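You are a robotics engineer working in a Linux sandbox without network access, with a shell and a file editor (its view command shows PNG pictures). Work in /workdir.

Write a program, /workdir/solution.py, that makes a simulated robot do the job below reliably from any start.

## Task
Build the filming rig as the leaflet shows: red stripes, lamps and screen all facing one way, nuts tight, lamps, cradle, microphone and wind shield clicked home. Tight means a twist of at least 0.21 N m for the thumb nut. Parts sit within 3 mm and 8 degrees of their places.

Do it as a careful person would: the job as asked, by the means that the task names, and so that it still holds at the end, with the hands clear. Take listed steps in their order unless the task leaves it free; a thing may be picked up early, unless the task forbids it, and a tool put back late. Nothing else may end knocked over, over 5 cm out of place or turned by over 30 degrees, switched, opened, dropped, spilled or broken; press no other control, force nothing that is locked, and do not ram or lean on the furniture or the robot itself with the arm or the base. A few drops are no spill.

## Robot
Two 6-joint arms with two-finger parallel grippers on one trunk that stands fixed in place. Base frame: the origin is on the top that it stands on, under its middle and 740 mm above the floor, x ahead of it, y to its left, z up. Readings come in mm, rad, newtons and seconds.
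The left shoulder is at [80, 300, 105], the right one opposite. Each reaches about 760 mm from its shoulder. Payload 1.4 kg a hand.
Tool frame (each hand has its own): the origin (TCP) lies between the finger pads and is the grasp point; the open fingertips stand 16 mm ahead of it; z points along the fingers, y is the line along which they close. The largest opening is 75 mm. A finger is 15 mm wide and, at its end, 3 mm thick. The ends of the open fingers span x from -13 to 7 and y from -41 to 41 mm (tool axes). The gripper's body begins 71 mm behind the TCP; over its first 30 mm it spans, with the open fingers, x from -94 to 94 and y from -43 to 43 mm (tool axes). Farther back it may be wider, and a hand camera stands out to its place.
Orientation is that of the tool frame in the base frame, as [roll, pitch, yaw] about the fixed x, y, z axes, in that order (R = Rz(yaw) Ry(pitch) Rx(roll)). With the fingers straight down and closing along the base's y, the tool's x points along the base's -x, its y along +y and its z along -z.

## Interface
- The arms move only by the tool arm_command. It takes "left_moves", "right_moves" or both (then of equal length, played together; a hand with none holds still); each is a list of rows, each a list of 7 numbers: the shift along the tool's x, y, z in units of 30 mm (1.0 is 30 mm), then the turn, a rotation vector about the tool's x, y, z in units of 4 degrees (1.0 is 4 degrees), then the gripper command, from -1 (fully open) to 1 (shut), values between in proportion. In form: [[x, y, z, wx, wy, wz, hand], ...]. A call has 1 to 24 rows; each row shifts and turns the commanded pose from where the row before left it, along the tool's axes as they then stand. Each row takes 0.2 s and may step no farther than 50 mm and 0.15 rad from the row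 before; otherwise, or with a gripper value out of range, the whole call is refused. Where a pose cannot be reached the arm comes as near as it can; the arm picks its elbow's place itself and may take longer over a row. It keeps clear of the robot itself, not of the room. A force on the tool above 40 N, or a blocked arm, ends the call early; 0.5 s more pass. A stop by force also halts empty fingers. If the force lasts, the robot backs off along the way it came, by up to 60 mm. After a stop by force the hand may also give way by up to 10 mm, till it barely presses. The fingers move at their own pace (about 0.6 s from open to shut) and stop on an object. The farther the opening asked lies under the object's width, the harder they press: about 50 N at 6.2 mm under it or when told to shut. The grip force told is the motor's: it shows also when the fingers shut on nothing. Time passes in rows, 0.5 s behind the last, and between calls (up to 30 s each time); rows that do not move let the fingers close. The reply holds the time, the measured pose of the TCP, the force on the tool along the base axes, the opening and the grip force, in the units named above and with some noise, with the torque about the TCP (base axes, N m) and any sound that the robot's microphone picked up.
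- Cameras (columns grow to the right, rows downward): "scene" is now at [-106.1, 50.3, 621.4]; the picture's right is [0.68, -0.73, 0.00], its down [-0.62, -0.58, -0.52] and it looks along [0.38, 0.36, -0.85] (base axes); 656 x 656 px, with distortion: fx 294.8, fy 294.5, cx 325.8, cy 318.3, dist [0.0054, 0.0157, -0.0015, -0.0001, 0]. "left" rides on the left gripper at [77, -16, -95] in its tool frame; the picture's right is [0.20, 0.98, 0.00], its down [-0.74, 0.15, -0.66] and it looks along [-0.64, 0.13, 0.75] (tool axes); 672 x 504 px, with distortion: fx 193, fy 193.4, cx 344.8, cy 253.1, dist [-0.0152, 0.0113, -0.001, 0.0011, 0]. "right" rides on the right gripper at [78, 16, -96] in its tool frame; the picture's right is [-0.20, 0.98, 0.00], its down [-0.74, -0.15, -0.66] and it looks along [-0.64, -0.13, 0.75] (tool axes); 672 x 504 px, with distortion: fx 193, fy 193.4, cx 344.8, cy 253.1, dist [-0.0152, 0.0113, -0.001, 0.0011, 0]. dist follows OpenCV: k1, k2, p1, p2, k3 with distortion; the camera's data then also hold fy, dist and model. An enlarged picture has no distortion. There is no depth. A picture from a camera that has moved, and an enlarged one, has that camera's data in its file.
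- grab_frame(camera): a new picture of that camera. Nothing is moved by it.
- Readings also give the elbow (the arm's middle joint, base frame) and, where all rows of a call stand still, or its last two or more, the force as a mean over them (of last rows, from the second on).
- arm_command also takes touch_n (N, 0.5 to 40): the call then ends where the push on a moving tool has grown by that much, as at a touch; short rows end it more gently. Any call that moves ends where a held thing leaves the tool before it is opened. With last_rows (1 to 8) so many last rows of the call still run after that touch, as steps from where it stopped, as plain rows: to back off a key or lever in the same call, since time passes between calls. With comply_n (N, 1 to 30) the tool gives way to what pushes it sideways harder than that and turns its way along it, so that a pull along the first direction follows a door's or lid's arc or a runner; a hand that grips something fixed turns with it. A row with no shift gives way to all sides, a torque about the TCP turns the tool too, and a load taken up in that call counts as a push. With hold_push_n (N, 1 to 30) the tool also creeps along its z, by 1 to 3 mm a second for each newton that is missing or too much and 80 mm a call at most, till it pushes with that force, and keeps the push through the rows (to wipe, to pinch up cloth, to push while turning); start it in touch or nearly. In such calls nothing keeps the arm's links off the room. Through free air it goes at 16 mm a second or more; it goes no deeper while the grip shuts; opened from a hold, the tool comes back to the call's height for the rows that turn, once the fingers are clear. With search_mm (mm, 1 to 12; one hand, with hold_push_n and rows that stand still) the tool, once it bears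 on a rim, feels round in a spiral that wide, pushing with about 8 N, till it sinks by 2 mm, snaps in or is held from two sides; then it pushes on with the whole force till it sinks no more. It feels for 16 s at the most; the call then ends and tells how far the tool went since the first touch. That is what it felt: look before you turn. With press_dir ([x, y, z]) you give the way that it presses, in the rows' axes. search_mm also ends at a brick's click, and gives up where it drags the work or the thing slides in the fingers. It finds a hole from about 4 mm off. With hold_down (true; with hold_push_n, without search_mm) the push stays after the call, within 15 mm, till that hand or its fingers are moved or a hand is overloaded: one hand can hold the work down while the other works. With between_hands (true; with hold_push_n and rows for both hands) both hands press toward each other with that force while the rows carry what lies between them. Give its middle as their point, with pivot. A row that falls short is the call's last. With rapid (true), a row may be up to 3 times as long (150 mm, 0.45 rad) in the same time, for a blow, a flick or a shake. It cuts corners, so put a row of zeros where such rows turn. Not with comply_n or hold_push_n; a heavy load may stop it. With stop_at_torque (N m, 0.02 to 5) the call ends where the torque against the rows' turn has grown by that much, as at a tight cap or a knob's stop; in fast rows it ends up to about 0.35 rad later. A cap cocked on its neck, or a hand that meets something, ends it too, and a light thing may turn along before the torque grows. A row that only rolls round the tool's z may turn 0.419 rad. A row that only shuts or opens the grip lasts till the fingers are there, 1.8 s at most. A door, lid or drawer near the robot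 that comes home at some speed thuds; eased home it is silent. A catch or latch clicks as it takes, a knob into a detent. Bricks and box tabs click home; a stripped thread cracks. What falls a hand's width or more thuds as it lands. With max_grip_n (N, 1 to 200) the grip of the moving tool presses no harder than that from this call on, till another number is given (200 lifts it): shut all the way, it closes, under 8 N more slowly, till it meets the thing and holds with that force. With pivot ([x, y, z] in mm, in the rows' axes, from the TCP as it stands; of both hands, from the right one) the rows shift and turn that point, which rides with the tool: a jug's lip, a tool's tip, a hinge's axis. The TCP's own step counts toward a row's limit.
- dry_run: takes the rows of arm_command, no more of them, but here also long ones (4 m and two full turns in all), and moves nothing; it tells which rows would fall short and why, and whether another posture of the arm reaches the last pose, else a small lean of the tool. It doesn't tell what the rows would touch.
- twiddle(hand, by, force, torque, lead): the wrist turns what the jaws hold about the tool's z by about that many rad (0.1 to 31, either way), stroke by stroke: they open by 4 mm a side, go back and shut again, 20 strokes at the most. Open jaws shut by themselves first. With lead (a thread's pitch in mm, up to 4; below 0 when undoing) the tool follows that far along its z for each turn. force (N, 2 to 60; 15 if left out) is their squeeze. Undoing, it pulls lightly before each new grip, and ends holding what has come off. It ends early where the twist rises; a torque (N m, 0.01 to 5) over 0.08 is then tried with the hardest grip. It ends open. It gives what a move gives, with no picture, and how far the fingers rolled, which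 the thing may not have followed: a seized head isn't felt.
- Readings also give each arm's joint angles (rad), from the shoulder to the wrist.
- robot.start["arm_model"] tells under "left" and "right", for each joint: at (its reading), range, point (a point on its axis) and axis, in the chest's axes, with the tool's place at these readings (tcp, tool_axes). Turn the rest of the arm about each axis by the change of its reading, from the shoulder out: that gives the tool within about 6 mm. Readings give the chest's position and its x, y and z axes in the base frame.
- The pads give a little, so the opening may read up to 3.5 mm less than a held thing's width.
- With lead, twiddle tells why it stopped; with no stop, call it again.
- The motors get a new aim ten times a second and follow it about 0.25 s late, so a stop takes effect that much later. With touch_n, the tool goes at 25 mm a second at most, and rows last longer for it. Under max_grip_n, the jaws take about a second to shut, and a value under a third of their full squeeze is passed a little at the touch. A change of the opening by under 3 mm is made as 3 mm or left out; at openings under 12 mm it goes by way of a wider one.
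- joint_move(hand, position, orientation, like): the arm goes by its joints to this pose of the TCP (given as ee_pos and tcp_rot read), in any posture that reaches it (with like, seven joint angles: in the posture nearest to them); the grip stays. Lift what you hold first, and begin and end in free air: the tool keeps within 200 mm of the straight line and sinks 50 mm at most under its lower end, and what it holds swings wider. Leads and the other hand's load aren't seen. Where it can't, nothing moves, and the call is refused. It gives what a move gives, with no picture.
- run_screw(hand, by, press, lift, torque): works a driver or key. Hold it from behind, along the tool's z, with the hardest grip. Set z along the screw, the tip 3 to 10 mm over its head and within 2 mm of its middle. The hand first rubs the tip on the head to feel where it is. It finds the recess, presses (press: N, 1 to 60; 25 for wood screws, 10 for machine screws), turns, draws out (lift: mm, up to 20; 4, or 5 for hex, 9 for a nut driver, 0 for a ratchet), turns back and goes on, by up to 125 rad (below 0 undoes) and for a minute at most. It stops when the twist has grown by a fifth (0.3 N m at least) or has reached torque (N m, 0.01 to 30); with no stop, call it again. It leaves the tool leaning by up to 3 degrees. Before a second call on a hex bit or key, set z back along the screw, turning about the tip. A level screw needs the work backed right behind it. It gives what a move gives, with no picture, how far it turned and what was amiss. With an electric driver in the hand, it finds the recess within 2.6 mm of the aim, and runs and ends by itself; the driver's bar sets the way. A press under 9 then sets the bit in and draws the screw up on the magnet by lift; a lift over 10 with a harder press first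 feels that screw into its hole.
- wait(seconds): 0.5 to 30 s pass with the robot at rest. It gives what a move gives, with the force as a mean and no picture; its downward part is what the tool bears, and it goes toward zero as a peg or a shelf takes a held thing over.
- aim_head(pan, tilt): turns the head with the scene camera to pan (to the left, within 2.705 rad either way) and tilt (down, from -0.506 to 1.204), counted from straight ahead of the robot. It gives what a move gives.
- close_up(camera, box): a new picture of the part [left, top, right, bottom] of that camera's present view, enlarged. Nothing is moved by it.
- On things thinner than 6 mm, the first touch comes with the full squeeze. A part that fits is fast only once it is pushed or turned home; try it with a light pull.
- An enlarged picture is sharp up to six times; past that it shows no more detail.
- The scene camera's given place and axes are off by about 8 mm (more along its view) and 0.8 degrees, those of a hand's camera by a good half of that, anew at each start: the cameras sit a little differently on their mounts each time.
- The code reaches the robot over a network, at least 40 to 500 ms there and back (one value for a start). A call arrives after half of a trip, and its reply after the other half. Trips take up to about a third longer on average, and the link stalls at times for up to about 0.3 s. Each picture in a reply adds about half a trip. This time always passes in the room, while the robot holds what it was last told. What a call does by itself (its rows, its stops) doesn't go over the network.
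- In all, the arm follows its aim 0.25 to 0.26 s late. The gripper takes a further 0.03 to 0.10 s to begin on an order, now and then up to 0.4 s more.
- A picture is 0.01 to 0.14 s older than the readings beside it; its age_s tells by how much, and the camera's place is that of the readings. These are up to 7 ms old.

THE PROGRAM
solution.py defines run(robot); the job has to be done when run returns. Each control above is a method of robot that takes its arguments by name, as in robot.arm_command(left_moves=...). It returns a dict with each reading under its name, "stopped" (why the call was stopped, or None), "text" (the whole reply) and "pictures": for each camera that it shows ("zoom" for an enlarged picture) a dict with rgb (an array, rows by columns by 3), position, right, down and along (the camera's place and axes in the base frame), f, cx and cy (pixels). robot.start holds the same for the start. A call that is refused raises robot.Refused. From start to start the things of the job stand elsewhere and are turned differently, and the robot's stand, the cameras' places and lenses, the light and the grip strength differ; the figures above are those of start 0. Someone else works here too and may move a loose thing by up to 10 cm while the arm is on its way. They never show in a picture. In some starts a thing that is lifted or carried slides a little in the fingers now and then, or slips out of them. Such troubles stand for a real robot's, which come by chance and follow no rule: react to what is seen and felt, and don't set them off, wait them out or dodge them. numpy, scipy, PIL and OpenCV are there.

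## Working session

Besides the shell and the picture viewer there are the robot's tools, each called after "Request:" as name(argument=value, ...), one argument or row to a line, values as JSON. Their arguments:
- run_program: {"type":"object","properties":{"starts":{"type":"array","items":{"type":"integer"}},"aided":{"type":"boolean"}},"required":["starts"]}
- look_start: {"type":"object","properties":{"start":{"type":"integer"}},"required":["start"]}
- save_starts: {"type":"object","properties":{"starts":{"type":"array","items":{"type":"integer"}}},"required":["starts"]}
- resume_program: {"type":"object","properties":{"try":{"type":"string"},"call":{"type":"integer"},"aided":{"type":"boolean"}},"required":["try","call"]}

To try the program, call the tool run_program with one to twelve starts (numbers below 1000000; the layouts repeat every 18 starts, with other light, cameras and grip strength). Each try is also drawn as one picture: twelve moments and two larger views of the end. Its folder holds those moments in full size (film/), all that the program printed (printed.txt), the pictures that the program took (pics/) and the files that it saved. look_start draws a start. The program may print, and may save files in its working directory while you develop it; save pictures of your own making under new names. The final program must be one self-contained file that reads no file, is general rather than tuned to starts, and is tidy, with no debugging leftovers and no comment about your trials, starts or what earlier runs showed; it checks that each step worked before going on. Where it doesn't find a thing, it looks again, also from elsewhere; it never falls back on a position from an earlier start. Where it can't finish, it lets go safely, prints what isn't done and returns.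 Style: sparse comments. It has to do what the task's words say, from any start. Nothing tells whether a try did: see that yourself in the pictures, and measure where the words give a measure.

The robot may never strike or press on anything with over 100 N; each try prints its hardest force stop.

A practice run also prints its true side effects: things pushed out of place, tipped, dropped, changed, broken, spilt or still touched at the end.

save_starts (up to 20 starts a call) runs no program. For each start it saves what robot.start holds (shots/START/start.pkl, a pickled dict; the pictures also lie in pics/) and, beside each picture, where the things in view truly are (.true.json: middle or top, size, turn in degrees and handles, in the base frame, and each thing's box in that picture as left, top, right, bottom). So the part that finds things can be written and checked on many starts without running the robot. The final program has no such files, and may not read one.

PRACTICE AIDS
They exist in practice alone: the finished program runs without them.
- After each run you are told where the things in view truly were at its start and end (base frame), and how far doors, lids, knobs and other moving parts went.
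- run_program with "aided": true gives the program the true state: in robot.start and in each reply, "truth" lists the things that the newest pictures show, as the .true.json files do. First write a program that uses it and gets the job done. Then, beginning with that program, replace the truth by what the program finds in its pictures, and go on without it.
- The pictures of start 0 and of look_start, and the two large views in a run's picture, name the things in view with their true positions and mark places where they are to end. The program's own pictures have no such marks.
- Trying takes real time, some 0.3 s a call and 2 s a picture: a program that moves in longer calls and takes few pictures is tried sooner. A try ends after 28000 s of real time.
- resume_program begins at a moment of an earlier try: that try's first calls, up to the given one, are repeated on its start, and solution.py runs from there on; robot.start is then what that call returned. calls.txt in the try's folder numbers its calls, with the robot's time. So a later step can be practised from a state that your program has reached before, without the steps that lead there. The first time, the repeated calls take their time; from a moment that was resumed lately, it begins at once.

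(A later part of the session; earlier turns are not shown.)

```bash
cd /workdir && cat src/30_vision.py src/40_arm.py src/50_world.py
```

```text
def ramp(x, lo, hi):
    return np.clip((x - lo) / (hi - lo), 0, 1)


def paint_match(rgb, paint):
    """How well colours, as fractions of the table's white, match a paint."""
    r, g, b = np.moveaxis(np.log(rgb + 0.03), -1, 0)
    level, warm, pink = (r + g + b) / 3, r - b, r - g
    if paint == "dark":
        return ramp(level, -0.55, -0.85) * ramp(np.abs(warm), 0.65, 0.4)
    if paint == "grey":
        return ramp(level, -0.15, -0.35) * ramp(np.abs(warm), 0.5, 0.3)
    if paint == "light":
        return ramp(level, -1.0, -0.6) * ramp(np.abs(warm), 0.4, 0.25)
    if paint == "red":
        return ramp(pink, 0.25, 0.5) * ramp(g - b, 0.4, 0.25)
    if paint == "wood":
        return ramp(warm, 0.15, 0.3) * ramp(warm, 1.1, 0.85) * ramp(pink, 0.03, 0.1) * ramp(g - b, 0.03, 0.1)
    if paint == "blue":
        return ramp(warm, -0.1, -0.3)
    if paint == "orange":
        return ramp(warm, 0.65, 0.95) * ramp(g - b, 0.3, 0.5)
    if paint == "brass":
        return ramp(warm, 0.4, 0.65) * ramp(g - b, 0.2, 0.4) * ramp(pink, 0.08, 0.16)
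    if paint == "yellow":
        return ramp(g - b, 0.5, 0.9) * ramp(pink, 0.3, 0.2)
    if paint == "pale yellow":
        return ramp(g - b, 0.02, 0.12) * ramp(pink, 0.4, 0.3)
    return np.ones_like(level)


def pose_of(picture):
    """A camera's pose as the readings have it: x right, y down, z along."""
    return frame(picture["position"], Rotation.from_matrix(np.c_[picture["right"], picture["down"], picture["along"]]).as_matrix())


class View:
    """A picture without distortion, its colours as fractions of white, seen by a camera at rest."""

    def __init__(self, picture, camera, white):
        rgb = np.ascontiguousarray(picture["rgb"])
        self.camera = camera
        self.f = np.array([picture["f"], picture.get("fy", picture["f"])])
        self.c = np.array([picture["cx"], picture["cy"]])
        self.size = np.array(rgb.shape[1::-1])
        if picture.get("dist") is not None:
            K = np.array([[self.f[0], 0, self.c[0]], [0, self.f[1], self.c[1]], [0, 0, 1]])
            maps = cv2.initUndistortRectifyMap(K, np.asarray(picture["dist"], float), None, K, tuple(self.size), cv2.CV_32FC1)
            rgb = cv2.remap(rgb, *maps, cv2.INTER_CUBIC, borderValue=0)
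            self.valid = cv2.remap(np.ones(rgb.shape[:2], np.uint8), *maps, cv2.INTER_NEAREST, borderValue=0)
        else:
            self.valid = np.ones(rgb.shape[:2], np.uint8)
        self.valid = cv2.erode(self.valid, np.ones((9, 9), np.uint8), borderValue=0)
        self.rgb = rgb / np.float32(white)

    @property
    def pose(self):
        return self.camera.pose

    def project(self, points):
        p = apply(inv(self.pose), points)
        return p[..., :2] / np.maximum(p[..., 2:], 1e-3) * self.f + self.c, p[..., 2]

    def inside(self, uv):
        col, row = np.clip(uv, 0, self.size - 1).astype(int).T
        return self.valid[row, col] > 0

    def rays(self, uv):
        d = (np.asarray(uv, float) - self.c) / self.f
        return np.concatenate([d, np.ones_like(d[..., :1])], -1) @ self.pose[:3, :3].T

    def on_plane(self, uv, z):
        d = self.rays(uv)
        return self.pose[:3, 3] + d * ((z - self.pose[2, 3]) / d[..., 2:])


class Edges:
    """The visible edge points of some bodies in a view, and the picture's edges near them."""

    def __init__(self, view, bodies, blockers, most=700):
        eye = view.pose[:3, 3]
        parts = []
        for k, body in enumerate(bodies):
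            s = body.shape.samples(apply(inv(body.pose), eye))
            R = body.pose[:3, :3]
            s = np.c_[apply(body.pose, s[:, :3]), s[:, 3:6] @ R.T, s[:, 6:9] @ R.T, s[:, 9:12] @ R.T,
                      s[:, 12], s[:, 13] + 1000 * k, np.full(len(s), k)]
            uv, depth = view.project(s[:, :3])
            keep = view.inside(uv) & (depth > 25)
            s, uv = s[keep], uv[keep]
            cell = np.floor(uv / 3) @ (1, 1000) + s[:, 13] * 1e6
            parts.append(s[np.sort(np.unique(cell, return_index=True)[1])])
        s = np.vstack(parts)
        hidden = np.zeros(len(s), bool)
        for other in blockers:
            T = inv(other.pose)
            own = np.array([b is other for b in bodies])[s[:, 14].astype(int)]
            for group, lift, margin in ((own, 0.3, -0.05), (~own, 1.2, 0.6)):
                i = np.flatnonzero(group & ~hidden)
                hidden[i] = other.shape.hides(apply(T, s[i, :3] + lift * s[i, 9:12]), apply(T, eye), margin)
        s = s[~hidden]
        tangent = view.project(s[:, :3] + 0.1 * s[:, 3:6])[0] - view.project(s[:, :3])[0]
        s = s[norm(tangent, axis=1) * view.project(s[:, :3])[1] > 0.02 * view.f[0]]
        if len(s) > most:
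            per_edge = np.unique(s[:, 13], return_inverse=True, return_counts=True)
            chance = per_edge[2][per_edge[1]] ** -0.5
            total = np.floor(np.cumsum(np.minimum(1, chance * most / chance.sum())))
            s = s[np.diff(total, prepend=0) > 0]
        self.view, self.points, self.paint, self.owner = view, s[:, :3], s[:, 12], s[:, 14].astype(int)
        self.edge = np.unique(s[:, 13], return_inverse=True)[1]
        self.uv, self.depth = view.project(self.points)
        self.tangent = unit(view.project(self.points + 0.1 * s[:, 3:6])[0] - self.uv)
        n = self.tangent[:, ::-1] * (1, -1)
        side = ((view.project(self.points + 0.1 * s[:, 6:9])[0] - self.uv) * n).sum(1)
        self.normal = n = n * np.where(side < 0, -1, 1)[:, None]
        slope = np.c_[n * view.f, -((self.uv - view.c) * n).sum(1)] / self.depth[:, None]
        self.slope = slope @ view.pose[:3, :3].T

    def jacobian(self):
        return np.c_[self.slope, np.cross(self.points, self.slope)]

    def measure(self, reach, peaks=5):
        """Finds the strongest edges within reach (pixels) along each normal, with the right paint inside."""
        self.step = step = float(np.clip(np.median(reach) / 18, 0.8, 4))
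        half = int(min(reach.max() / step, 60)) + 5
        s = np.arange(-half, half + 1) * step
        image = cv2.GaussianBlur(self.view.rgb, (0, 0), 0.6 * step + 0.2)
        profile = 0
        for t in (-2, -1, 0, 1, 2):
            at = (self.uv + t * max(1, step / 2) * self.tangent)[:, None] + s[:, None] * self.normal[:, None]
            profile = profile + cv2.remap(image, at.astype(np.float32), None, cv2.INTER_LINEAR, borderMode=cv2.BORDER_REPLICATE) / 5
        change = profile[:, 2:] - profile[:, :-2]
        grad = norm(change, axis=2)
        level = np.maximum(profile[:, 2:], profile[:, :-2]).mean(2) + 0.12
        a, b, c = grad[:, :-2], grad[:, 1:-1], grad[:, 2:]
        where = s[2:-2] + step * np.clip(0.5 * (a - c) / np.minimum(a - 2 * b + c, -1e-9), -0.5, 0.5)
        contrast = (b / level[:, 1:-1]) ** 2
        strength = contrast / (contrast + 0.05 ** 2) * (b >= a) * (b > c) * (np.abs(where) < reach[:, None] + 2)
        for k in np.unique(self.paint).astype(int):
            rows = self.paint == k
            match = paint_match(profile[rows], PAINTS[k])
            inner = np.c_[match[:, 5:], match[:, -1]]
            strength[rows] *= 0.05 + 0.95 * np.maximum(match[:, 4:], inner)
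        near = strength * (1 - 0.3 * np.abs(where) / (reach[:, None] + 2))
        best = np.argsort(-near, axis=1)[:, :peaks]
        self.where = np.take_along_axis(where, best, 1).astype(np.float32)
        self.strength = np.take_along_axis(strength, best, 1).astype(np.float32)

    def match(self, shift, width):
        """For rows of predicted shifts: each point's best nearby edge and how well it agrees."""
        agree = self.strength * np.exp(-0.5 * ((self.where - np.float32(shift)[..., None]) / np.float32(width)[:, None]) ** 2)
        best = agree.argmax(-1)
        return self.where[np.arange(len(self.uv)), best], agree.max(-1)


def pose_in(reply, side):
    return frame(reply[side + "_ee_pos"], Rotation.from_euler("xyz", reply[side + "_tcp_rot"]).as_matrix())


class Chain:
    """An arm's kinematics, for many postures at once."""
    JOINTS = [0, 1, 3, 4, 5, 6]

    def __init__(self, start, side):
        model, chest = start["arm_model"][side], np.array(start["chest position"])
        self.mount = inv(pose_in(start, side)) @ pose_of(start["pictures"][side])
        self.at, self.range, point, axis = (np.array(model[key], float)[self.JOINTS]
                                            for key in ("at", "range", "point", "axis"))
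        self.point, self.axis = point + chest, unit(axis)
        self.tool = frame(model["tcp"] + chest, Rotation.from_matrix(np.transpose(model["tool_axes"])).as_matrix())
        self.foot = self.point[0] * (1, 1, 0)

    def forward(self, q):
        """The tool's pose, and a point on each joint's axis with its direction."""
        q = np.asarray(q, float)
        T = np.tile(np.eye(4), q.shape[:-1] + (1, 1))
        points, axes = [], []
        for i, (point, axis) in enumerate(zip(self.point, self.axis)):
            points.append(T[..., :3, :3] @ point + T[..., :3, 3])
            axes.append(T[..., :3, :3] @ axis)
            K, angle = np.cross(np.eye(3), axis), (q[..., i] - self.at[i])[..., None, None]
            turn = np.tile(np.eye(4), q.shape[:-1] + (1, 1))
            turn[..., :3, :3] += np.sin(angle) * K + (1 - np.cos(angle)) * (K @ K)
            turn[..., :3, 3] = point - turn[..., :3, :3] @ point
            T = T @ turn
        return T @ self.tool, np.stack(points, -2), np.stack(axes, -2)

    def guess(self, goals):
        """Rough joint angles, with the elbow up."""
        wrist = goals[:, :3] @ (-44, 0, -165, 1) - self.foot
        bearing, reach = np.arctan2(wrist[:, 1], wrist[:, 0]), norm(wrist[:, :2], axis=1)
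        roll = wrap(np.arctan2(-goals[:, 0, 1], goals[:, 1, 1]) - bearing, 2 * np.pi)
        tilt = np.arctan2((goals[:, :2, 2] * unit(wrist[:, :2])).sum(1), -goals[:, 2, 2])
        shoulder, elbow, mirror = (reach - 275) / 270, 1.85 - (reach - 285) / 240, np.sign(self.axis[0, 2])
        return np.c_[mirror * bearing, shoulder, elbow, np.pi - tilt - shoulder - elbow, 0 * roll + np.pi / 2, -mirror * roll]

    def solve(self, goals, seed=None):
        """Joint angles for each goal, whatever the joints' ranges; NaN where the arm is too short."""
        goals = np.reshape(goals, (-1, 4, 4))
        q = np.array(np.broadcast_to(self.guess(goals) if seed is None else seed, (len(goals), 6)))
        for _ in range(25):
            T, points, axes = self.forward(q)
            miss = np.c_[goals[:, :3, 3] - T[:, :3, 3], 200 * rotvec(goals[:, :3, :3] @ T[:, :3, :3].swapaxes(1, 2))]
            if np.abs(miss).max() < 0.005:
                break
            J = np.concatenate([np.cross(axes, T[:, None, :3, 3] - points), 200 * axes], 2)
            step = np.linalg.solve(J @ J.swapaxes(1, 2) + 25 * np.eye(6), J @ miss[..., None])[..., 0]
            q += step / np.maximum(1, np.abs(step).max(1, keepdims=True) / 0.5)
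            q[:, 2] = np.maximum(q[:, 2], 0.1)
        return np.where(np.abs(miss).max(1, keepdims=True) < 0.1, q, np.nan)

    def room(self, q):
        """How far the joints are from their limits, in degrees."""
        return np.nan_to_num(np.minimum(q - self.range[:, 0], self.range[:, 1] - q).min(-1), nan=-9) / DEG

    def load(self, q):
        """A rough measure of gravity's torque at each joint, in N m."""
        T, points, axes = self.forward(q)
        hand = T[..., :3, :3] @ (-40, 0, -110) + T[..., :3, 3]
        lumps = [(points[..., 1:3, :].mean(-2), 13, 1), (points[..., 2:4, :].mean(-2), 10, 2),
                 (points[..., 4, :], 4.5, 3), (points[..., 5, :], 4, 4), (hand, 6, 5)]
        return sum((np.cross(at[..., None, :] - points, -EZ * weight / 1000) * axes).sum(-1) * (np.arange(6) <= joint)
                   for at, weight, joint in lumps)

    def self_gap(self, q):
        """How much room the camera and the gripper's body have from the arm's foot and upper arm."""
        T, points, _ = self.forward(q)
        marks = np.array([self.mount[:3, 3]] + [(x, y, -85) for x in (-85, -40, 0) for y in (-35, 35)])
        marks = marks @ T[..., :3, :3].swapaxes(-1, -2) + T[..., None, :3, 3]
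        gaps = []
        for a, b, radius in ((points[..., 1:2, :], points[..., 2:3, :], (62,) + (76,) * 6),
                             (self.foot, self.foot + 105 * EZ, (83,) + (93,) * 6)):
            along = np.clip(((marks - a) * (b - a)).sum(-1) / ((b - a) ** 2).sum(-1), 0, 1)
            gaps.append((norm(marks - a - along[..., None] * (b - a), axis=-1) - radius).min(-1))
        return np.minimum(*gaps)


class Body:
    """A thing whose pose is known relative to its parent; local is None until it has been found."""

    def __init__(self, kind, slot, parent=None, local=None):
        self.kind, self.shape, self.slot = kind, SHAPES[kind], slot
        self.parent, self.local, self.share, self.misses = parent, local, np.nan, 0

    @property
    def pose(self):
        return self.local if self.parent is None else self.parent.pose @ self.local

    @property
    def root(self):
        return self if self.parent is None else self.parent.root


class Limb:
    """Where an arm truly is: its readings, corrected by offsets, sag, a fading drift and a tilted stand."""
    DRIFT = np.array([0.15, 0.15, 0.15, 0.25, 0.25, 0.25]) * DEG

    def __init__(self, world, chain, side):
        self.side = side
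        self.world, self.chain, self.q, self.errors = world, chain, chain.at, np.zeros((4, 6))
        later = bool(world.limbs)
        self.slot = world.grow(np.r_[np.array([3 * later, 3, 3, 3, 3, 3, 0, 0.2, 0.2, 1, 1, 0]) * DEG, self.DRIFT,
                                     8 * later, 8 * later, 4, DEG, DEG, 0])
        world.limbs.append(self)
        self.tool = world.add("tool", local=self.tool_at(self.q))
        self.camera = world.add("camera", self.tool, chain.mount, 4.5, 0.3)
        self.fingers = [world.add(f"{side} finger {k}", self.tool, frame()) for k in (-1, 1)]

    def bend(self, q):
        return self.errors[0] + self.errors[1] * self.chain.load(q) + self.errors[2]

    def stand(self):
        return twisted(frame(), self.errors[3], self.chain.foot)

    def tool_at(self, q):
        return self.stand() @ self.chain.forward(q + self.bend(q))[0]

    def joints_for(self, poses, seed=None):
        """The joint readings at which the tool truly has these poses."""
        true = self.chain.solve(inv(self.stand()) @ np.reshape(poses, (-1, 4, 4)), seed)
        return true - self.bend(true - self.bend(true))

    def update(self, reading):
        q = self.chain.solve(reading, self.q)[0]
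        self.fade(np.exp(-norm(q - self.q) / 0.6))
        self.q, self.tool.local = q, self.tool_at(q)

    def fade(self, keep):
        cov, drift = self.world.cov, slice(self.slot.start + 12, self.slot.start + 18)
        self.errors = self.errors * np.c_[[1, 1, keep, 1]]
        cov[drift] *= keep
        cov[:, drift] *= keep
        cov[drift, drift] += np.diag(self.DRIFT ** 2 * (1 - keep ** 2))

    def open_to(self, gap):
        for finger, sign in zip(self.fingers, (-1, 1)):
            finger.local = frame(EY * sign * gap / 2)

    def motion(self):
        _, points, axes = self.chain.forward(self.q + self.bend(self.q))
        joints = np.c_[np.cross(points, axes), axes].T
        return np.c_[joints, joints * self.chain.load(self.q), joints, carrier(frame(self.chain.foot))]


class World:
    """One Kalman filter over the arms' errors, the cameras' mounts and the poses of all things."""

    def __init__(self):
        self.cov, self.limbs, self.bodies = np.zeros((0, 0)), [], []

    def grow(self, sigma):
        self.cov = block_diag(self.cov, np.diag(np.square(sigma)))
        return slice(len(self.cov) - len(sigma), len(self.cov))

    def add(self, kind, parent=None, local=None, shift=0, turn=0):
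        body = Body(kind, self.grow(np.zeros(6)), parent, local)
        self.bodies.append(body)
        self.loosen(body, shift, turn)
        return body

    def known(self):
        return [b for b in self.bodies if b.root.local is not None]

    def family(self, body):
        return [body] + [b for child in self.bodies if child.parent is body for b in self.family(child)]

    def loosen(self, body, shift, turn, axes=None):
        """Adds doubt to a body's pose, in mm and degrees, in its own frame or in the given one."""
        root = np.diag(np.r_[np.broadcast_to(shift, 3), np.broadcast_to(turn, 3) * DEG])
        if axes is not None:
            root = carrier(inv(body.pose) @ axes) @ root
        self.cov[body.slot, body.slot] += root @ root.T

    def put(self, body, parent, local, shift, turn):
        """Forgets where a body was and sets it at a place."""
        body.parent, body.local = parent, local
        self.cov[body.slot], self.cov[:, body.slot] = 0, 0
        self.loosen(body, shift, turn)

    def attach(self, body, parent):
        """Hands a body over to another parent, with all that is known of its pose."""
        change = np.eye(len(self.cov))
        change[body.slot] = np.linalg.solve(carrier(body.pose), self.motion(body) - self.motion(parent))
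        body.local = body.pose if parent is None else inv(parent.pose) @ body.pose
        body.parent = parent
        self.cov = change @ self.cov @ change.T

    def motion(self, body):
        """How a body's twist about the base frame's origin follows from a change of the state."""
        G = np.zeros((6, len(self.cov)))
        while body is not None:
            G[:, body.slot] = carrier(body.pose)
            for limb in self.limbs:
                if body is limb.tool:
                    G[:, limb.slot] = limb.motion()
            body = body.parent
        return G

    def relative(self, body, other, point):
        """How a body shifts at a point, and turns, relative to another one as the state changes."""
        return carrier(frame(-np.asarray(point))) @ (self.motion(body) - self.motion(other))

    def nudge(self, change):
        for b in self.known():
            b.local = b.local @ frame(change[b.slot][:3], rot(change[b.slot][3:]))
        for limb in self.limbs:
            limb.errors = limb.errors + change[limb.slot].reshape(4, 6)
            limb.tool.local = limb.tool_at(limb.q)

    def measure(self, rows, miss, sigma):
        """Takes in that rows @ (change of state) is miss."""
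        gain = np.linalg.solve(rows @ self.cov @ rows.T + np.diag(np.square(sigma)), rows @ self.cov).T
        self.cov = self.cov - gain @ rows @ self.cov
        self.nudge(gain @ miss)

    def save(self):
        return self.cov.copy(), [limb.errors for limb in self.limbs], [(b.parent, b.local) for b in self.bodies]

    def restore(self, saved):
        self.cov = saved[0].copy()
        for limb, errors in zip(self.limbs, saved[1]):
            limb.errors = errors
        for b, (parent, local) in zip(self.bodies, saved[2]):
            b.parent, b.local = parent, local

    def ways(self, bodies, camera):
        """The few independent changes of state, one sigma each, that move these bodies in the picture."""
        sigma = np.sqrt(np.diag(self.cov).clip(1e-14))
        values, vectors = np.linalg.eigh(self.cov / np.outer(sigma, sigma))
        root = sigma[:, None] * vectors * np.sqrt(values.clip(0))
        moves = np.vstack([self.relative(b, camera, apply(b.pose, b.shape.corners.mean(0)))
                           * np.repeat([1, np.ptp(b.shape.corners, axis=0).max() / 2], 3)[:, None] for b in bodies])
        _, size, directions = np.linalg.svd(moves @ root, full_matrices=False)
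        return root @ directions[size > 0.03].T

    def fit(self, view, bodies, tries=700):
        """Fits bodies to a picture's edges; returns how much of their outlines was found, 0 to 1."""
        first, ways = self.save(), self.ways(bodies, view.camera)
        blockers = [b for b in self.known() if b is not view.camera and "finger" not in bodies[0].kind]
        z, scatter = np.zeros(ways.shape[1]), np.eye(ways.shape[1])
        rng = np.random.default_rng(0)
        for turn in range(5):
            e = Edges(view, bodies, blockers)
            if len(e.uv) < 12:
                self.restore(first)
                return np.nan
            moves = np.array([(self.motion(b) - self.motion(view.camera)) @ ways for b in bodies])
            J = np.einsum("ij,ijk->ik", e.jacobian(), moves[e.owner])
            sigma = norm(J @ scatter, axis=1)
            scale = view.f[0] / e.depth
            last = turn == 4 or turn > 0 and np.median(sigma / scale) < 0.7
            e.measure(3 * sigma + 2 + 0.5 * scale)
            fine = np.maximum(0.9 * e.step, 0.3 * scale)
            per_edge = np.bincount(e.edge)[e.edge]
            weight = 1 / ((0.5 * e.step) ** 2 + per_edge * (0.15 ** 2 + (0.15 * scale) ** 2))
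            vote = per_edge ** -0.5

            def score(dz, width):
                return e.match(dz @ J.T, width)[1] @ vote - 0.25 * ((z + dz) ** 2).sum(1)

            dz = np.zeros((1, len(z)))
            for narrow in () if last else (1, 0.4):
                draws = narrow * rng.normal(size=(tries, len(z))) @ scatter.T + dz[rng.integers(len(dz), size=tries)]
                draws = np.vstack([dz, draws])
                dz = draws[np.argsort(-score(draws, fine + 0.25 * narrow * sigma))[:12]]
            dz = np.vstack([dz, np.zeros_like(z)])
            for loose in (0.3, 0.2, 0.12, 0.06, 0.03, 0, 0, 0):
                where, agree = e.match(dz @ J.T, fine + loose * sigma)
                w = agree * weight
                H = (J.T * w[:, None]) @ J + np.eye(len(z))
                dz = np.linalg.solve(H, ((w * where) @ J - z)[..., None])[..., 0]
            best = score(dz, fine).argmax()
            z, cov = z + dz[best], np.linalg.inv(H[best])
            scatter = np.linalg.cholesky(3 * cov + 0.25 ** (2 * turn + 2) * np.eye(len(z)))
            self.restore(first)
            self.nudge(ways @ z)
            if last:
                break
        self.cov = self.cov - ways @ (np.eye(len(z)) - cov) @ ways.T
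        return float(e.match(J @ dz[best], 1.3 * fine)[1] @ vote / vote.sum())
```

```bash
cd /workdir && cat src/55_motion.py src/60_eye.py
```

```text
class Trouble(Exception):
    """A step that did not work."""


class OutOfReach(Trouble):
    """No grasp serves both ends of a part's way."""


def tool_pose(point, heading, tilt):
    """Fingers down, leaning by tilt toward the heading; the camera is on the side behind."""
    return frame(point, rot(EZ * heading * DEG) @ rot(-EY * tilt * DEG) @ np.diag([-1.0, 1, -1]))


def cloud(bodies, T):
    """Points on the skin of some bodies, in the frame T."""
    return np.vstack([apply(inv(T) @ b.pose, b.shape.skin) for b in bodies])


class Obstacles:
    def __init__(self, bodies):
        self.items = []
        for b in bodies:
            corners = apply(b.pose, b.shape.corners)
            self.items.append((inv(b.pose), b.shape, corners.min(0), corners.max(0)))

    def gap(self, points, most=20.0, table=True):
        """The least distance of some points from these bodies and the table."""
        lo, hi = points.min(0), points.max(0)
        most = min(most, lo[2]) if table else most
        for T, shape, low, high in self.items:
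            reach = max(most, 0)
            if (lo < high + reach).all() and (hi > low - reach).all():
                near = ((points > low - reach) & (points < high + reach)).all(1)
                most = min(most, shape.distance(apply(T, points[near]), reach))
        return most


class Arm(Limb):
    """Moves a tool to true poses, as far as the arm's errors are known.

    The joints are springs, so the arm presses by aiming its joints past a target posture.
    """
    STIFFNESS = np.array([80.0, 80, 80, 10, 10, 10])

    def __init__(self, robot, world, side):
        super().__init__(world, Chain(robot.start, side), side)
        self.robot, self.hand, self.heard = robot, -1.0, ""
        self.take(robot.start)
        self.rest()
        self.home = tool_pose(self.chain.foot + (350, 0, 150), 0, 10)

    @property
    def pose(self):
        return self.tool.pose

    def bearing(self, point):
        return np.arctan2(*(point - self.chain.foot)[1::-1]) / DEG

    def rest(self):
        """Takes it that the command is where the tool is."""
        self.aim, self.target, self.trim, self.lead = self.read, self.q, np.zeros(6), np.zeros(6)

    def take(self, reply):
        self.reply, self.read, self.gap = reply, pose_in(reply, self.side), reply[self.side + "_finger_gap"]
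        self.squeeze = reply[self.side + "_grasp_force"]
        self.heard += str(reply.get("heard", ""))
        self.update(self.read)
        self.open_to(self.gap)

    def play(self, postures, **options):
        rows = []
        for T in self.chain.forward(np.reshape(postures, (-1, 6)))[0]:
            start, twist = self.aim, between(self.aim, T)
            n = int(max(norm(twist[:3]) / 48, norm(twist[3:]) / 0.145)) + 1
            for k in range(n):
                step = inv(self.aim) @ twisted(start, twist * (k + 1) / n, start[:3, 3])
                rows.append([float(v) for v in (*step[:3, 3] / 30, *rotvec(step[:3, :3]) / (4 * DEG), self.hand)])
                self.aim = self.aim @ step
            self.aim = T
        for i in range(0, len(rows), 24):
            self.take(self.robot.arm_command(**{self.side + "_moves": rows[i:i + 24]}, **options))
            if reason := self.reply["stopped"]:
                self.rest()
                if "the measured one" not in reason:
                    self.command_rest()
                raise Trouble(reason)

    def command_rest(self):
        """Sets the command to where the tool is, since rows only count from the command."""
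        place = {key: list(self.reply[f"{self.side}_{name}"])
                 for key, name in (("position", "ee_pos"), ("orientation", "tcp_rot"), ("like", "joint angles"))}
        with suppress(self.robot.Refused):
            self.take(self.robot.joint_move(hand=self.side, **place))

    def aim_fingers(self, gap):
        self.hand = float(np.clip(1 - gap / 37.5, -1, 1))

    def grip(self, gap):
        self.aim_fingers(gap)
        self.play(self.target + self.lead)

    def twist(self, axis, point):
        """The torque in N m that the joints' springs bring to bear about an axis; friction takes some."""
        turned = twisted(self.tool_at(self.target), np.r_[0, 0, 0, axis * DEG], point)
        way = (self.joints_for(turned, self.target)[0] - self.target) / DEG
        return self.STIFFNESS * (self.target + self.lead - self.q) @ way

    def follow(self, poses, push=0.0, at=None, **options):
        """Goes through poses close to each other, and ends pressing down at a point with a force."""
        q = self.joints_for(poses, self.target)
        if not np.isfinite(q).all():
            raise Trouble("a pose is out of reach")
        T, points, axes = self.chain.forward(q[-1] + self.bend(q[-1]))
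        torque = (np.cross((T[:3, 3] if at is None else at) - points, -EZ * push / 1000) * axes).sum(1)
        lead = self.trim + torque / self.STIFFNESS
        steps = max(len(q), int(np.abs(lead - self.lead).max() / (2 * DEG)) + 1)
        q = q[np.minimum(np.arange(steps), len(q) - 1)] + np.linspace(self.lead, lead, steps + 1)[1:]
        self.target, self.lead = q[-1] - lead, lead
        self.play(q, **options)

    def move(self, goal, step=10.0, **options):
        start = self.tool_at(self.target)
        twist = between(start, goal)
        n = int(max(norm(twist[:3]) / step, norm(twist[3:]) / (step * 0.006))) + 1
        self.follow([twisted(start, twist * (k + 1) / n, start[:3, 3]) for k in range(n)], **options)

    def learn(self, gain=0.7):
        """Makes up, from the next move on, for what sag and friction have left of a free move."""
        self.trim = self.trim + gain * (self.target - self.q)

    def settle(self, goal, within=0.6, tries=3):
        for _ in range(tries):
            self.move(goal)
            self.learn()
            if norm(between(self.pose, goal)[:3]) < within:
                break

    def travel(self, goal):
        """Goes by the joints to a pose, around all that is known to stand in the way."""
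        end = self.joints_for(goal)[0]
        if self.chain.room(end) < 0:
            raise Trouble("a pose is out of reach")
        legs = [[]]
        for a, b in pairwise(self.route(self.q, end)):
            n = int(1.5 * self.length(a, b) / 36) + 2
            if len(legs[-1]) + n > 24:
                legs.append([])
            t = np.arange(1, n + 1) / n
            legs[-1] += list(a + np.outer(t * t * (3 - 2 * t), b - a))
        self.target, self.trim, self.lead = end, np.zeros(6), np.zeros(6)
        for leg in filter(len, legs):
            self.play(leg)

    def leaned(self, pose, pivot, axis=None, room=1.5):
        """The pose, leaned outward about a point as far as the wrist needs to reach it."""
        outward = np.cross(pose[:3, 3] - self.chain.foot, EZ)
        axis = unit(outward if axis is None else axis * (axis @ outward))
        poses = [twisted(pose, np.r_[0, 0, 0, axis * lean * DEG], pivot) for lean in np.r_[0:6:0.5, 6:25]]
        rooms = self.chain.room(self.joints_for(poses))
        return poses[np.argmax(rooms >= min(room, rooms.max()))]

    def surroundings(self):
        """Points on the hand and its load, in the tool's frame, and all else that is known."""
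        carried = self.world.family(self.tool)
        return cloud(carried, self.pose), Obstacles([b for b in self.world.known() if b not in carried])

    def clearance(self, pose):
        points, room = self.surroundings()
        return room.gap(apply(pose, points))

    def length(self, a, b):
        """How far the tool goes between two postures, with a turn of one radian as 260 mm."""
        T = self.chain.forward(np.linspace(a, b, 9))[0]
        turns = norm(rotvec(T[1:, :3, :3] @ T[:-1, :3, :3].swapaxes(1, 2)), axis=1)
        return 8 * max(norm(np.diff(T[:, :3, 3], axis=0), axis=1).max(), 260 * turns.max())

    def above(self, q):
        """Ways up from a posture, each a list of postures; the tool leans out where it must."""
        T = self.tool_at(q)
        out = unit((T[:3, 3] - self.chain.foot) * (1, 1, 0))
        ways = [[]]
        for rise in (20, 50, 90, 140, 200):
            poses = [twisted(T, np.r_[rise * EZ + away * out, np.cross(out, EZ) * lean * DEG], T[:3, 3])
                     for away, lean in ((0, 0), (0, 8), (15, 8), (0, 16), (25, 16), (10, 25), (50, 25), (30, 35), (80, 35), (80, 50))]
            found = self.joints_for(poses, q)
            found = found[(self.chain.room(found) > 1) & (self.chain.self_gap(found) > 4)]
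            if len(found):
                ways += [way + [found[0]] for way in ways[:3]]
        return ways

    def route(self, start, end, margin=14.0):
        points, room = self.surroundings()
        ends = self.tool_at(np.array([start, end]))
        tight = np.array([room.gap(apply(T, points)) for T in ends]) - 2.5

        @cache
        def slack(a, b):
            q = np.linspace(a, b, int(self.length(a, b) / 10) + 2)
            least = min(0, self.chain.self_gap(q).min() - min(2, self.chain.self_gap(np.array([start, end])).min()))
            for T in self.tool_at(q):
                away = norm(ends[:, :3, 3] - T[:3, 3], axis=1)
                least = min(least, room.gap(apply(T, points), margin) - min(margin, *(tight + 0.12 * away)))
                if least < -6:
                    break
            return least

        paths = [[start, *up, *down[::-1], end] for up in self.above(start) for down in self.above(end)]
        paths.sort(key=lambda path: norm(np.diff(path, axis=0) * (1, 1, 1, 0.6, 0.4, 0.2), axis=1).sum() + 0.05 * len(path))
        best = -6, None
        for path in paths:
            least = 0
            for a, b in sorted(pairwise(map(tuple, path)), key=lambda leg: norm(np.subtract(*leg))):
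                least = min(least, slack(a, b))
                if least <= best[0]:
                    break
            if least > best[0]:
                best = least, path
            if least == 0:
                break
        if best[1] is None:
            raise Trouble("no clear way for the arm")
        return best[1]


SIGNS = {
    "base": (12, range(-180, 180, 6), [("grey", (-66, 54), both(126)), ("red", (59, 67), both(124))]),
    "tray": (20, range(-90, 90, 6), [("wood", both(81), both(91))]),
    "bar": (14, range(-90, 90, 2), [("red", (13, 18), both(153))]),
    "remote": (18, range(-90, 90, 15), [("grey", both(4), both(4, -11)), ("grey", both(4), both(4, 11))]),
    "nut": (11, [0], [("brass", both(11), both(11))]),
    "shield": (18, [0], [("yellow", both(13), both(13))]),
}
TABLE, CELL = np.array([(-60, -360), (660, 1060)]), 2.0


class Eye:
    """Looks with a hand's camera and tells the world what it sees."""

    def __init__(self, arm):
        self.arm, self.world, self.camera = arm, arm.world, arm.camera
        first = arm.robot.start["pictures"][arm.side]
        self.white = self.table_colour(View(first, self.camera, 1))
        self.lens = View(first, self.camera, self.white)
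        self.fit(self.lens, arm.fingers)

    def table_colour(self, view):
        grid = np.mgrid[140:390:5, -300:300:5, 0:1].reshape(3, -1).T + self.arm.chain.foot
        uv, depth = view.project(grid)
        rgb = view.rgb[tuple(uv[view.inside(uv) & (depth > 0)].astype(int).T[::-1])]
        level = rgb.min(1)
        return np.median(rgb[level > np.percentile(level, 55)], axis=0)

    def picture(self, points=None):
        """A new picture, enlarged to hold these points if any are given."""
        robot, side, size = self.arm.robot, self.arm.side, self.lens.size
        if points is None:
            picture = robot.grab_frame(camera=side)["pictures"][side]
        else:
            uv = self.lens.project(points)[0].clip(0, size)
            half = size * np.clip((np.ptp(uv, axis=0) / size).max() / 2 + 0.02, 1 / 10, 0.5)
            middle = ((uv.min(0) + uv.max(0)) / 2).clip(half, size - half)
            picture = robot.close_up(camera=side, box=[int(v) for v in np.r_[middle - half, middle + half]])["pictures"]["zoom"]
        self.arm.read = pose_of(picture) @ inv(self.arm.chain.mount)
        self.arm.update(self.arm.read)
        return View(picture, self.camera, self.white)

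    def fit(self, view, bodies, least=0.35, loosen=None):
        """Fits bodies, also with more doubt if loosen adds some; a poor fit is not taken in."""
        world = self.world
        first = world.save()
        best = world.fit(view, bodies)
        if loosen and not best > 0.85:
            plain = world.save()
            world.restore(first)
            loosen()
            share = world.fit(view, bodies)
            if share > np.nan_to_num(best) + 0.07:
                best = share
            else:
                world.restore(plain)
        if not best >= least:
            world.restore(first)
        return best

    def agreement(self, view, body):
        """How much of one body's outline shows where it is thought to be, 0 to 1."""
        e = Edges(view, [body], [b for b in self.world.known() if b is not self.camera])
        if len(e.uv) < 12:
            return np.nan
        scale = view.f[0] / e.depth
        e.measure(3 + scale)
        vote = np.bincount(e.edge)[e.edge] ** -0.5
        return float(e.match(0 * scale, np.maximum(1.3, 0.6 * scale))[1] @ vote / vote.sum())

    def in_plain_view(self, view, body):
        uv, depth = view.project(apply(body.pose, body.shape.skin))
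        others = [b for b in self.world.known() if b not in self.world.family(body) and b is not self.camera]
        free = self.uncovered(view, others)[tuple(uv.clip(0, view.size - 1).astype(int).T[::-1])]
        return np.mean((free > 0) & (depth > 25) & (depth < 350)) > 0.5

    def uncovered(self, view, bodies):
        """Where the picture is valid and shows none of these bodies."""
        mask = view.valid.copy()
        for b in bodies:
            for _, corners in b.shape.solids:
                uv, depth = view.project(apply(b.pose, corners))
                if (depth > 5).sum() > 2:
                    hull = cv2.convexHull(uv[depth > 5].clip(-3000, 3000).astype(np.int32))
                    cv2.fillConvexPoly(mask, hull, 0)
        return cv2.erode(mask, np.ones((5, 5), np.uint8))

    def sightings(self, view, sign, others):
        """The likeliest (score, x, y, yaw) of a pattern of paints, on a top view of the table."""
        height, yaws, patches = sign
        x, y = np.meshgrid(*(np.arange(lo, hi, CELL) for lo, hi in TABLE.T))
        uv, depth = view.project(np.dstack([x, y, 0 * x + height]))
        uv = np.where(depth[..., None] > 30, uv, -9).astype(np.float32)
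        eye = view.pose[:3, 3]
        seen = cv2.remap(self.uncovered(view, others), uv, None, cv2.INTER_NEAREST, borderValue=0)
        seen = np.float32(seen * (np.hypot(x - eye[0], y - eye[1]) < 1.7 * eye[2]))
        if not seen.any():
            return []
        rgb = cv2.remap(view.rgb, uv, None, cv2.INTER_LINEAR)
        layers = np.float32(np.dstack([seen] + [paint_match(rgb, paint) * seen for paint, _, _ in patches]))
        left, top, w, h = cv2.boundingRect(np.uint8(seen))
        middle, n = np.array([left + w / 2, top + h / 2]), int(np.hypot(w, h) / 2)
        pad = int(max(np.abs([xs, ys]).max() for _, xs, ys in patches) / CELL) + 16
        found = []
        for yaw in yaws:
            R = rot(EZ * yaw * DEG)[:2, :2]
            turned = cv2.warpAffine(layers, np.c_[R, middle - R @ (n + pad, n + pad)], (2 * (n + pad),) * 2,
                                    flags=cv2.INTER_LINEAR | cv2.WARP_INVERSE_MAP)
            sums = cv2.integral(turned, sdepth=cv2.CV_32F)

            def total(xs, ys, grow, layer):
                (x0, x1), (y0, y1) = np.rint((np.array([xs, ys]) + (-grow, grow)) / CELL + 0.5).astype(int) + pad
                parts = [sums[j:j + 2 * n:2, i:i + 2 * n:2, [0, layer]] for j in (y0, y1) for i in (x0, x1)]
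                return parts[0] - parts[1] - parts[2] + parts[3], (x1 - x0) * (y1 - y0)

            score = 1
            for k, (_, xs, ys) in enumerate(patches):
                gap = 4 + 0.04 * min(np.ptp(xs), np.ptp(ys))
                (inner, area), (near, near_area), (far, far_area) = (total(xs, ys, i * gap, k + 1) for i in range(3))
                ring, ring_area = far - near, far_area - near_area
                on = inner[..., 1] / np.maximum(inner[..., 0], 0.7 * area)
                off = ring[..., 1] / np.maximum(ring[..., 0], 1)
                score = score * (on - 1.6 * off).clip(0) ** (1 / len(patches)) * (ring[..., 0] > 0.4 * ring_area)
            score = np.float32(score)
            for i, j in np.argwhere((score > 0.2) & (score == cv2.dilate(score, np.ones((9, 9)))))[:50]:
                found.append((score[i, j], *TABLE[0] + CELL * (middle + R @ (2 * j - n, 2 * i - n)), yaw))
        apart = []
        for sighting in sorted(found, reverse=True):
            at = np.array(sighting[1:3])
            if np.abs(at - TABLE).min() > 110 and all(norm(at - other[1:3]) > 25 + (pad - 16) * CELL / 2 for other in apart):
                apart.append(sighting)
        return [sighting for sighting in apart[:3] if sighting[0] > 0.55 * apart[0][0]]

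    def find(self, view, body):
        """Searches a picture for a thing that stands on the table."""
        world = self.world
        first, group = world.save(), world.family(body)
        others = [b for b in world.known() if b not in group and b is not self.camera]
        best = (0.55 if body.kind in PARTS else 0.46), first
        for _, x, y, yaw in self.sightings(view, SIGNS[body.kind], others):
            turns = {"tray": (0, 90, 180, 270), "bar": (0, 180), "remote": (0, 180)}.get(body.kind, (0,))
            for turn in sorted(turns, key=lambda turn: abs(wrap(yaw + turn))):
                world.restore(first)
                pose = frame((x, y, 0), yaw=yaw + turn)
                if body.kind == "bar" and turn:
                    pose = pose @ frame((-30.4, 0, 0))
                world.put(body, None, pose, (60, 60, 0), (0, 0, 0 if body.kind == "shield" else 20))
                across = np.linalg.svd([pose[:3, 3] - self.camera.pose[:3, 3]])[2][1:]
                rows = world.relative(body, self.camera, pose[:3, 3])
                world.measure(np.vstack([across @ rows[:3], rows[5]]), np.zeros(3), (4, 4, 4 * DEG))
                share = world.fit(view, group, tries=1500)
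                if share > best[0] + 0.04:
                    best = share, world.save()
                if best[0] > 0.62:
                    break
        world.restore(best[1])
        return best[1] is not first
```

```bash
cd /workdir && cat src/65_grasp.py src/68_scene.py
```

```text
@dataclass
class Grasp:
    pose: np.ndarray        # the tool's, in the part's frame
    width: float
    drop: float             # how far the part is left to slide home by itself
    cost: float


@dataclass
class Part:
    """How a kind of part is held and set in."""
    grasps: list
    entry: float            # height over its seat at which it enters what takes it
    turns: tuple = (0,)     # turns about its axis that change nothing
    clicks: bool = False
    soft: bool = False
    rim: float = 0          # how far a wall beside the entry stands higher


def holds(width, points, headings, tilts, drops=(0,)):
    """Earlier points, small tilts and short drops are preferred."""
    return [Grasp(tool_pose(point, heading, tilt), width, drop, 0.6 * rank + abs(tilt) / 12 + drop / 8)
            for rank, point in enumerate(points) for heading in headings for tilt in tilts for drop in drops]


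ANY_TURN, FLATS, ACROSS = tuple(range(0, 360, 15)), tuple(range(0, 360, 30)), (-90, 90)
PARTS = {
    "remote": Part(holds(29.5, [(0, 0, 19)], ACROSS, (0, 10, -10, 20)), 5.5),
    "microphone": Part(holds(21.8, [(0, 0, 44), (0, 0, 50)], (0,), (0, 10, 20)), 12, ANY_TURN, clicks=True),
    "shield": Part(holds(34, [(0, 0, 24)], (0,), (0, 10, 20, 30)), 23, ANY_TURN, clicks=True, soft=True),
    "tube": Part(holds(21.8, [(0, 0, 50), (0, 0, 60)], (0,), range(0, 45, 5), (0, 15, 30)), 110, ANY_TURN),
    "bar": Part(holds(35.6, [(0, y, 19) for y in (0, 25, -25, 45, -45, 60, -60)], ACROSS, range(-10, 25, 5)), 30),
    "nut": Part(holds(29, [(0, 0, 19)], (0,), (0,), (7,)), 16.5, FLATS),
    "cradle": Part(holds(59.8, [(-7, 0, 69), (-8, 0, 72)], (0, 180), range(-10, 45, 5)), 12, clicks=True),
    "lamp": Part(holds(53.6, [(0, 0, z) for z in (52, 58, 46)], (0, 180), range(-10, 45, 5)), 12, clicks=True),
    "battery": Part(holds(35.6, [(-1, 0, 51), (0, 0, 45)], (0, 180), range(-10, 55, 5), (0, 4, 11))
                    + holds(11.7, [(0, 0, 52), (0, 0, 46)], ACROSS, range(-45, 50, 5), (4, 11)), 28, rim=10),
    "filter": Part(holds(45.6, [(-2, 0, 55), (-2, 0, 48)], (0, 180), range(-10, 55, 5), (8, 15))
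                   + holds(3.4, [(0, 0, 57), (0, 0, 50)], ACROSS, range(-45, 50, 5), (8, 15)), 46),
    "phone": Part(holds(8.4, [(0, y, z) for y in (0, 20, -20, 45, -45, 58, -58) for z in (56, 42)], ACROSS, range(-45, 65, 5)), 19),
}
FAR_NUT = Part(holds(29, [(0, 0, 17), (0, 0, 19)], (0,), range(0, 50, 5)), 0, FLATS)
PHONE_GIVEN = Part(holds(8.4, [(0, y, 54) for y in (45, 52, 59)], (90,), range(-10, 15, 5)), 0)
PHONE_TAKEN = Part(holds(8.4, [(0, -52, 56), (0, -58, 54)], (90,), range(50, 80, 5)), 19)


def choose_grasp(arm, body, part, start, end):
    """The grasp, and a turn of the end pose, that serve both ends of a part's way best."""
    world, chain = arm.world, arm.chain
    hand = world.family(arm.tool)
    others = Obstacles([b for b in world.known() if b not in hand and b is not body])
    ends = [(start, 16, lambda grasp: (0, 20, 45)),
            (end, 8, lambda grasp: (grasp.drop, (grasp.drop + part.entry) / 2, part.entry + 3))]

    @cache
    def opened(gap):
        arm.open_to(min(75, gap))
        points = cloud(hand, arm.pose)
        arm.open_to(arm.gap)
        return points

    costs = []
    for pose, _, rises in ends:
        goals = [shifted(pose @ frame(yaw=turn) @ grasp.pose, rise * EZ)
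                 for grasp in part.grasps for turn in part.turns for rise in rises(grasp)[::2]]
        q = arm.joints_for(goals).reshape(len(part.grasps), len(part.turns), 2, 6)
        room, gap = chain.room(q), np.nan_to_num(chain.self_gap(q)).min(2)
        fits = (room[..., 0] > 1.5) & (room[..., 1] > -1.5) & (gap > 3)
        room = room.min(2)
        cost = (12 - room).clip(0) / 4 + (2 - room).clip(0) + (20 - gap).clip(0) / 10 + np.abs(q[..., 5]).max(2) ** 2 / 3
        costs.append(np.where(fits, cost, np.inf))

    def best_turn(which, k):
        (pose, spare, rises), grasp = ends[which], part.grasps[k]
        points, best = opened(grasp.width + spare), (np.inf, None)
        for i in np.argsort(costs[which][k]):
            if costs[which][k, i] >= best[0]:
                break
            held = frame(yaw=part.turns[i]) @ grasp.pose
            gap = min(others.gap(apply(shifted(pose @ held, rise * EZ), points), 8) for rise in rises(grasp))
            if which == 0:
                gap = min(gap, body.shape.distance(apply(held, points), 8) + 2)
            if gap > 0.8:
                best = min(best, (costs[which][k, i] + (8 - gap) / 4 + max(0, 3 - gap), part.turns[i]))
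        return best

    floor = np.array([grasp.cost for grasp in part.grasps]) + costs[0].min(1) + costs[1].min(1)
    best = np.inf, None
    for k in np.argsort(floor):
        if floor[k] >= best[0]:
            break
        (pick_cost, pick_turn), (place_cost, place_turn) = best_turn(0, k), best_turn(1, k)
        grasp = part.grasps[k]
        if grasp.cost + pick_cost + place_cost < best[0]:
            best = grasp.cost + pick_cost + place_cost, (replace(grasp, pose=frame(yaw=pick_turn) @ grasp.pose), place_turn - pick_turn)
    if best[1] is None:
        raise OutOfReach(f"no way to hold the {body.kind}")
    return best[1]


LOOKOUTS = [(310, 360, 70), (300, 130, 20), (200, 50, -120), (310, 250, -70), (370, 520, -20), (220, 670, 110),
            (400, 660, 40), (420, 60, -40), (410, 300, 0), (300, -60, -60), (230, 500, 60), (330, 780, 70)]


class Scene:
    """The arms, the things of the job, and the ways to look at them."""

    def __init__(self, robot):
        self.world = world = World()
        self.left, self.right = Arm(robot, world, "left"), Arm(robot, world, "right")
        self.eyes = {arm: Eye(arm) for arm in (self.left, self.right)}
        self.base, self.bar, self.remote, self.shield = map(world.add, ("base", "bar", "remote", "shield"))
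        self.nuts = [world.add("nut"), world.add("nut")]
        self.trays = lamp_tray, phone_tray = world.add("tray"), world.add("tray")

        def slotted(kind, tray, *place):
            return world.add(kind, tray, frame(place), (0.4, 0.4, 0.1), (0.7, 0.7, 0 if kind in ("tube", "microphone") else 1))

        self.lamps = [slotted("lamp", lamp_tray, -50, y, 8) for y in (-48, 48)]
        self.batteries = [slotted("battery", lamp_tray, 10, y, 4) for y in (-48, 48)]
        self.filters = [slotted("filter", lamp_tray, 60, y, 4) for y in (-48, 48)]
        self.phone, self.cradle = slotted("phone", phone_tray, -60, 0, 4), slotted("cradle", phone_tray, -5, 0, 8)
        self.tubes = [slotted("tube", phone_tray, 55, y, 4) for y in (0, 62)]
        self.microphone = slotted("microphone", phone_tray, 55, -62, 8)

    def standing(self):
        """The things that stand on the table, the large ones first."""
        things = [b for b in self.world.bodies if b.parent is None and b.kind != "tool"]
        return sorted(things, key=lambda b: -np.ptp(b.shape.corners[:, :2], axis=0).prod())

    def holder(self, body):
        return next((arm for arm in self.eyes if body.parent is arm.tool), None)

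    def look(self, arm, points=None):
        """Takes a picture and follows all that is known in it; a wide one is searched for the rest."""
        world, eye = self.world, self.eyes[arm]
        self.view = view = eye.picture(points)
        for body in self.standing():
            if body.local is not None:
                def loosen():
                    arm.fade(0)
                    world.loosen(body, (2, 2, 0), (0, 0, 10 if body.kind == "nut" else 1.5))
                if body.kind in PARTS:
                    world.loosen(body, (0.6, 0.6, 0), (0, 0, 3 if body.kind == "nut" else 0))
                body.share = eye.fit(view, world.family(body), loosen=loosen)
                if body.share > 0.55:
                    body.misses = 0
                elif body.share < 0.35 and eye.in_plain_view(view, body):
                    body.misses += 1
        for body in world.bodies:
            if body.kind in PARTS and (holder := self.holder(body)):
                world.loosen(body, (0.2, 0, 0.2), (0, 0.3, 2 * (body.kind == "nut")), holder.pose)
                body.share = eye.fit(view, [body], loosen=lambda: world.loosen(body, (3, 0.5, 3), (1, 5, 1), holder.pose))
        for body in self.standing() if points is None else ():
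            if (body.local is None or body.misses) and eye.find(view, body):
                body.misses = 0
                self.doubt_overlaps(body)

    def doubt_overlaps(self, body):
        room = Obstacles(self.world.family(body))
        for other in self.standing():
            if other is not body and other.local is not None and room.gap(cloud([other], frame()), table=False) < -3:
                other.misses += 1

    def close_look(self, arm, body, down=0):
        corners = apply(body.pose, body.shape.corners)
        corners = np.vstack([corners, corners - down * EZ])
        self.look(arm, np.vstack([corners + 14 * way for way in (EX, -EX, EY, -EY)]))

    def sees(self, arm, body):
        """Whether the last picture bears out a body's pose."""
        return not self.eyes[arm].agreement(self.view, body) < 0.3

    def look_from_above(self, arm, x, y, heading):
        """Brings the camera over a place, heading about one way, and looks."""
        poses, costs = [], []
        for turn in range(-90, 91, 30):
            for height in (205, 235, 265):
                at = np.r_[x, y, height] - apply(frame(yaw=heading + turn), (50, 0, 0))
                out = unit((at - arm.chain.foot) * (1, 1, 0))
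                for lean in range(0, 55, 5):
                    poses.append(twisted(tool_pose(at, heading + turn, 0), np.r_[0, 0, 0, np.cross(out, EZ) * lean * DEG], at))
                    costs.append(abs(turn) / 3 + lean + height / 10)
        q = arm.joints_for(poses)
        costs = np.where((arm.chain.room(q) > 3) & (arm.chain.self_gap(q) > 10), costs, np.inf)
        for k in np.argsort(costs):
            if costs[k] < np.inf and arm.clearance(poses[k]) >= 20:
                arm.travel(poses[k])
                self.look(arm)
                return

    def locate(self, body):
        """Searches for a thing that is not found yet, or was not seen where it had been."""
        places = list(LOOKOUTS)
        if body.local is not None:
            at = body.pose[:3, 3]
            places.sort(key=lambda place: norm(place[:2] - at[:2]))
            places.insert(0, (*at[:2], self.left.bearing(at)))
        while body.local is None or body.misses:
            if not places:
                raise Trouble(f"the {body.kind} is not to be found")
            self.look_from_above(self.left, *places.pop(0))

    def survey(self):
        for place in LOOKOUTS[:6]:
            self.look_from_above(self.left, *place)
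        for body in self.standing():
            self.locate(body)

    def free_spot(self, arm, body):
        """A place on the table, well within reach, with room round it."""
        room = Obstacles([b for b in self.world.known() if b.root.kind != "tool" and b is not body])
        spots = np.mgrid[150:420:15, -100:700:15, 10:11].reshape(3, -1).T
        reach = norm(spots - arm.chain.foot, axis=1)
        spots = spots[(reach > 260) & (reach < 390)]
        costs = [norm(spot - body.pose[:3, 3]) / 10 - room.gap(spot + np.outer((0, 40, 80), EZ), 70, table=False) for spot in spots]
        return frame(spots[np.argmin(costs)] * (1, 1, 0))
```

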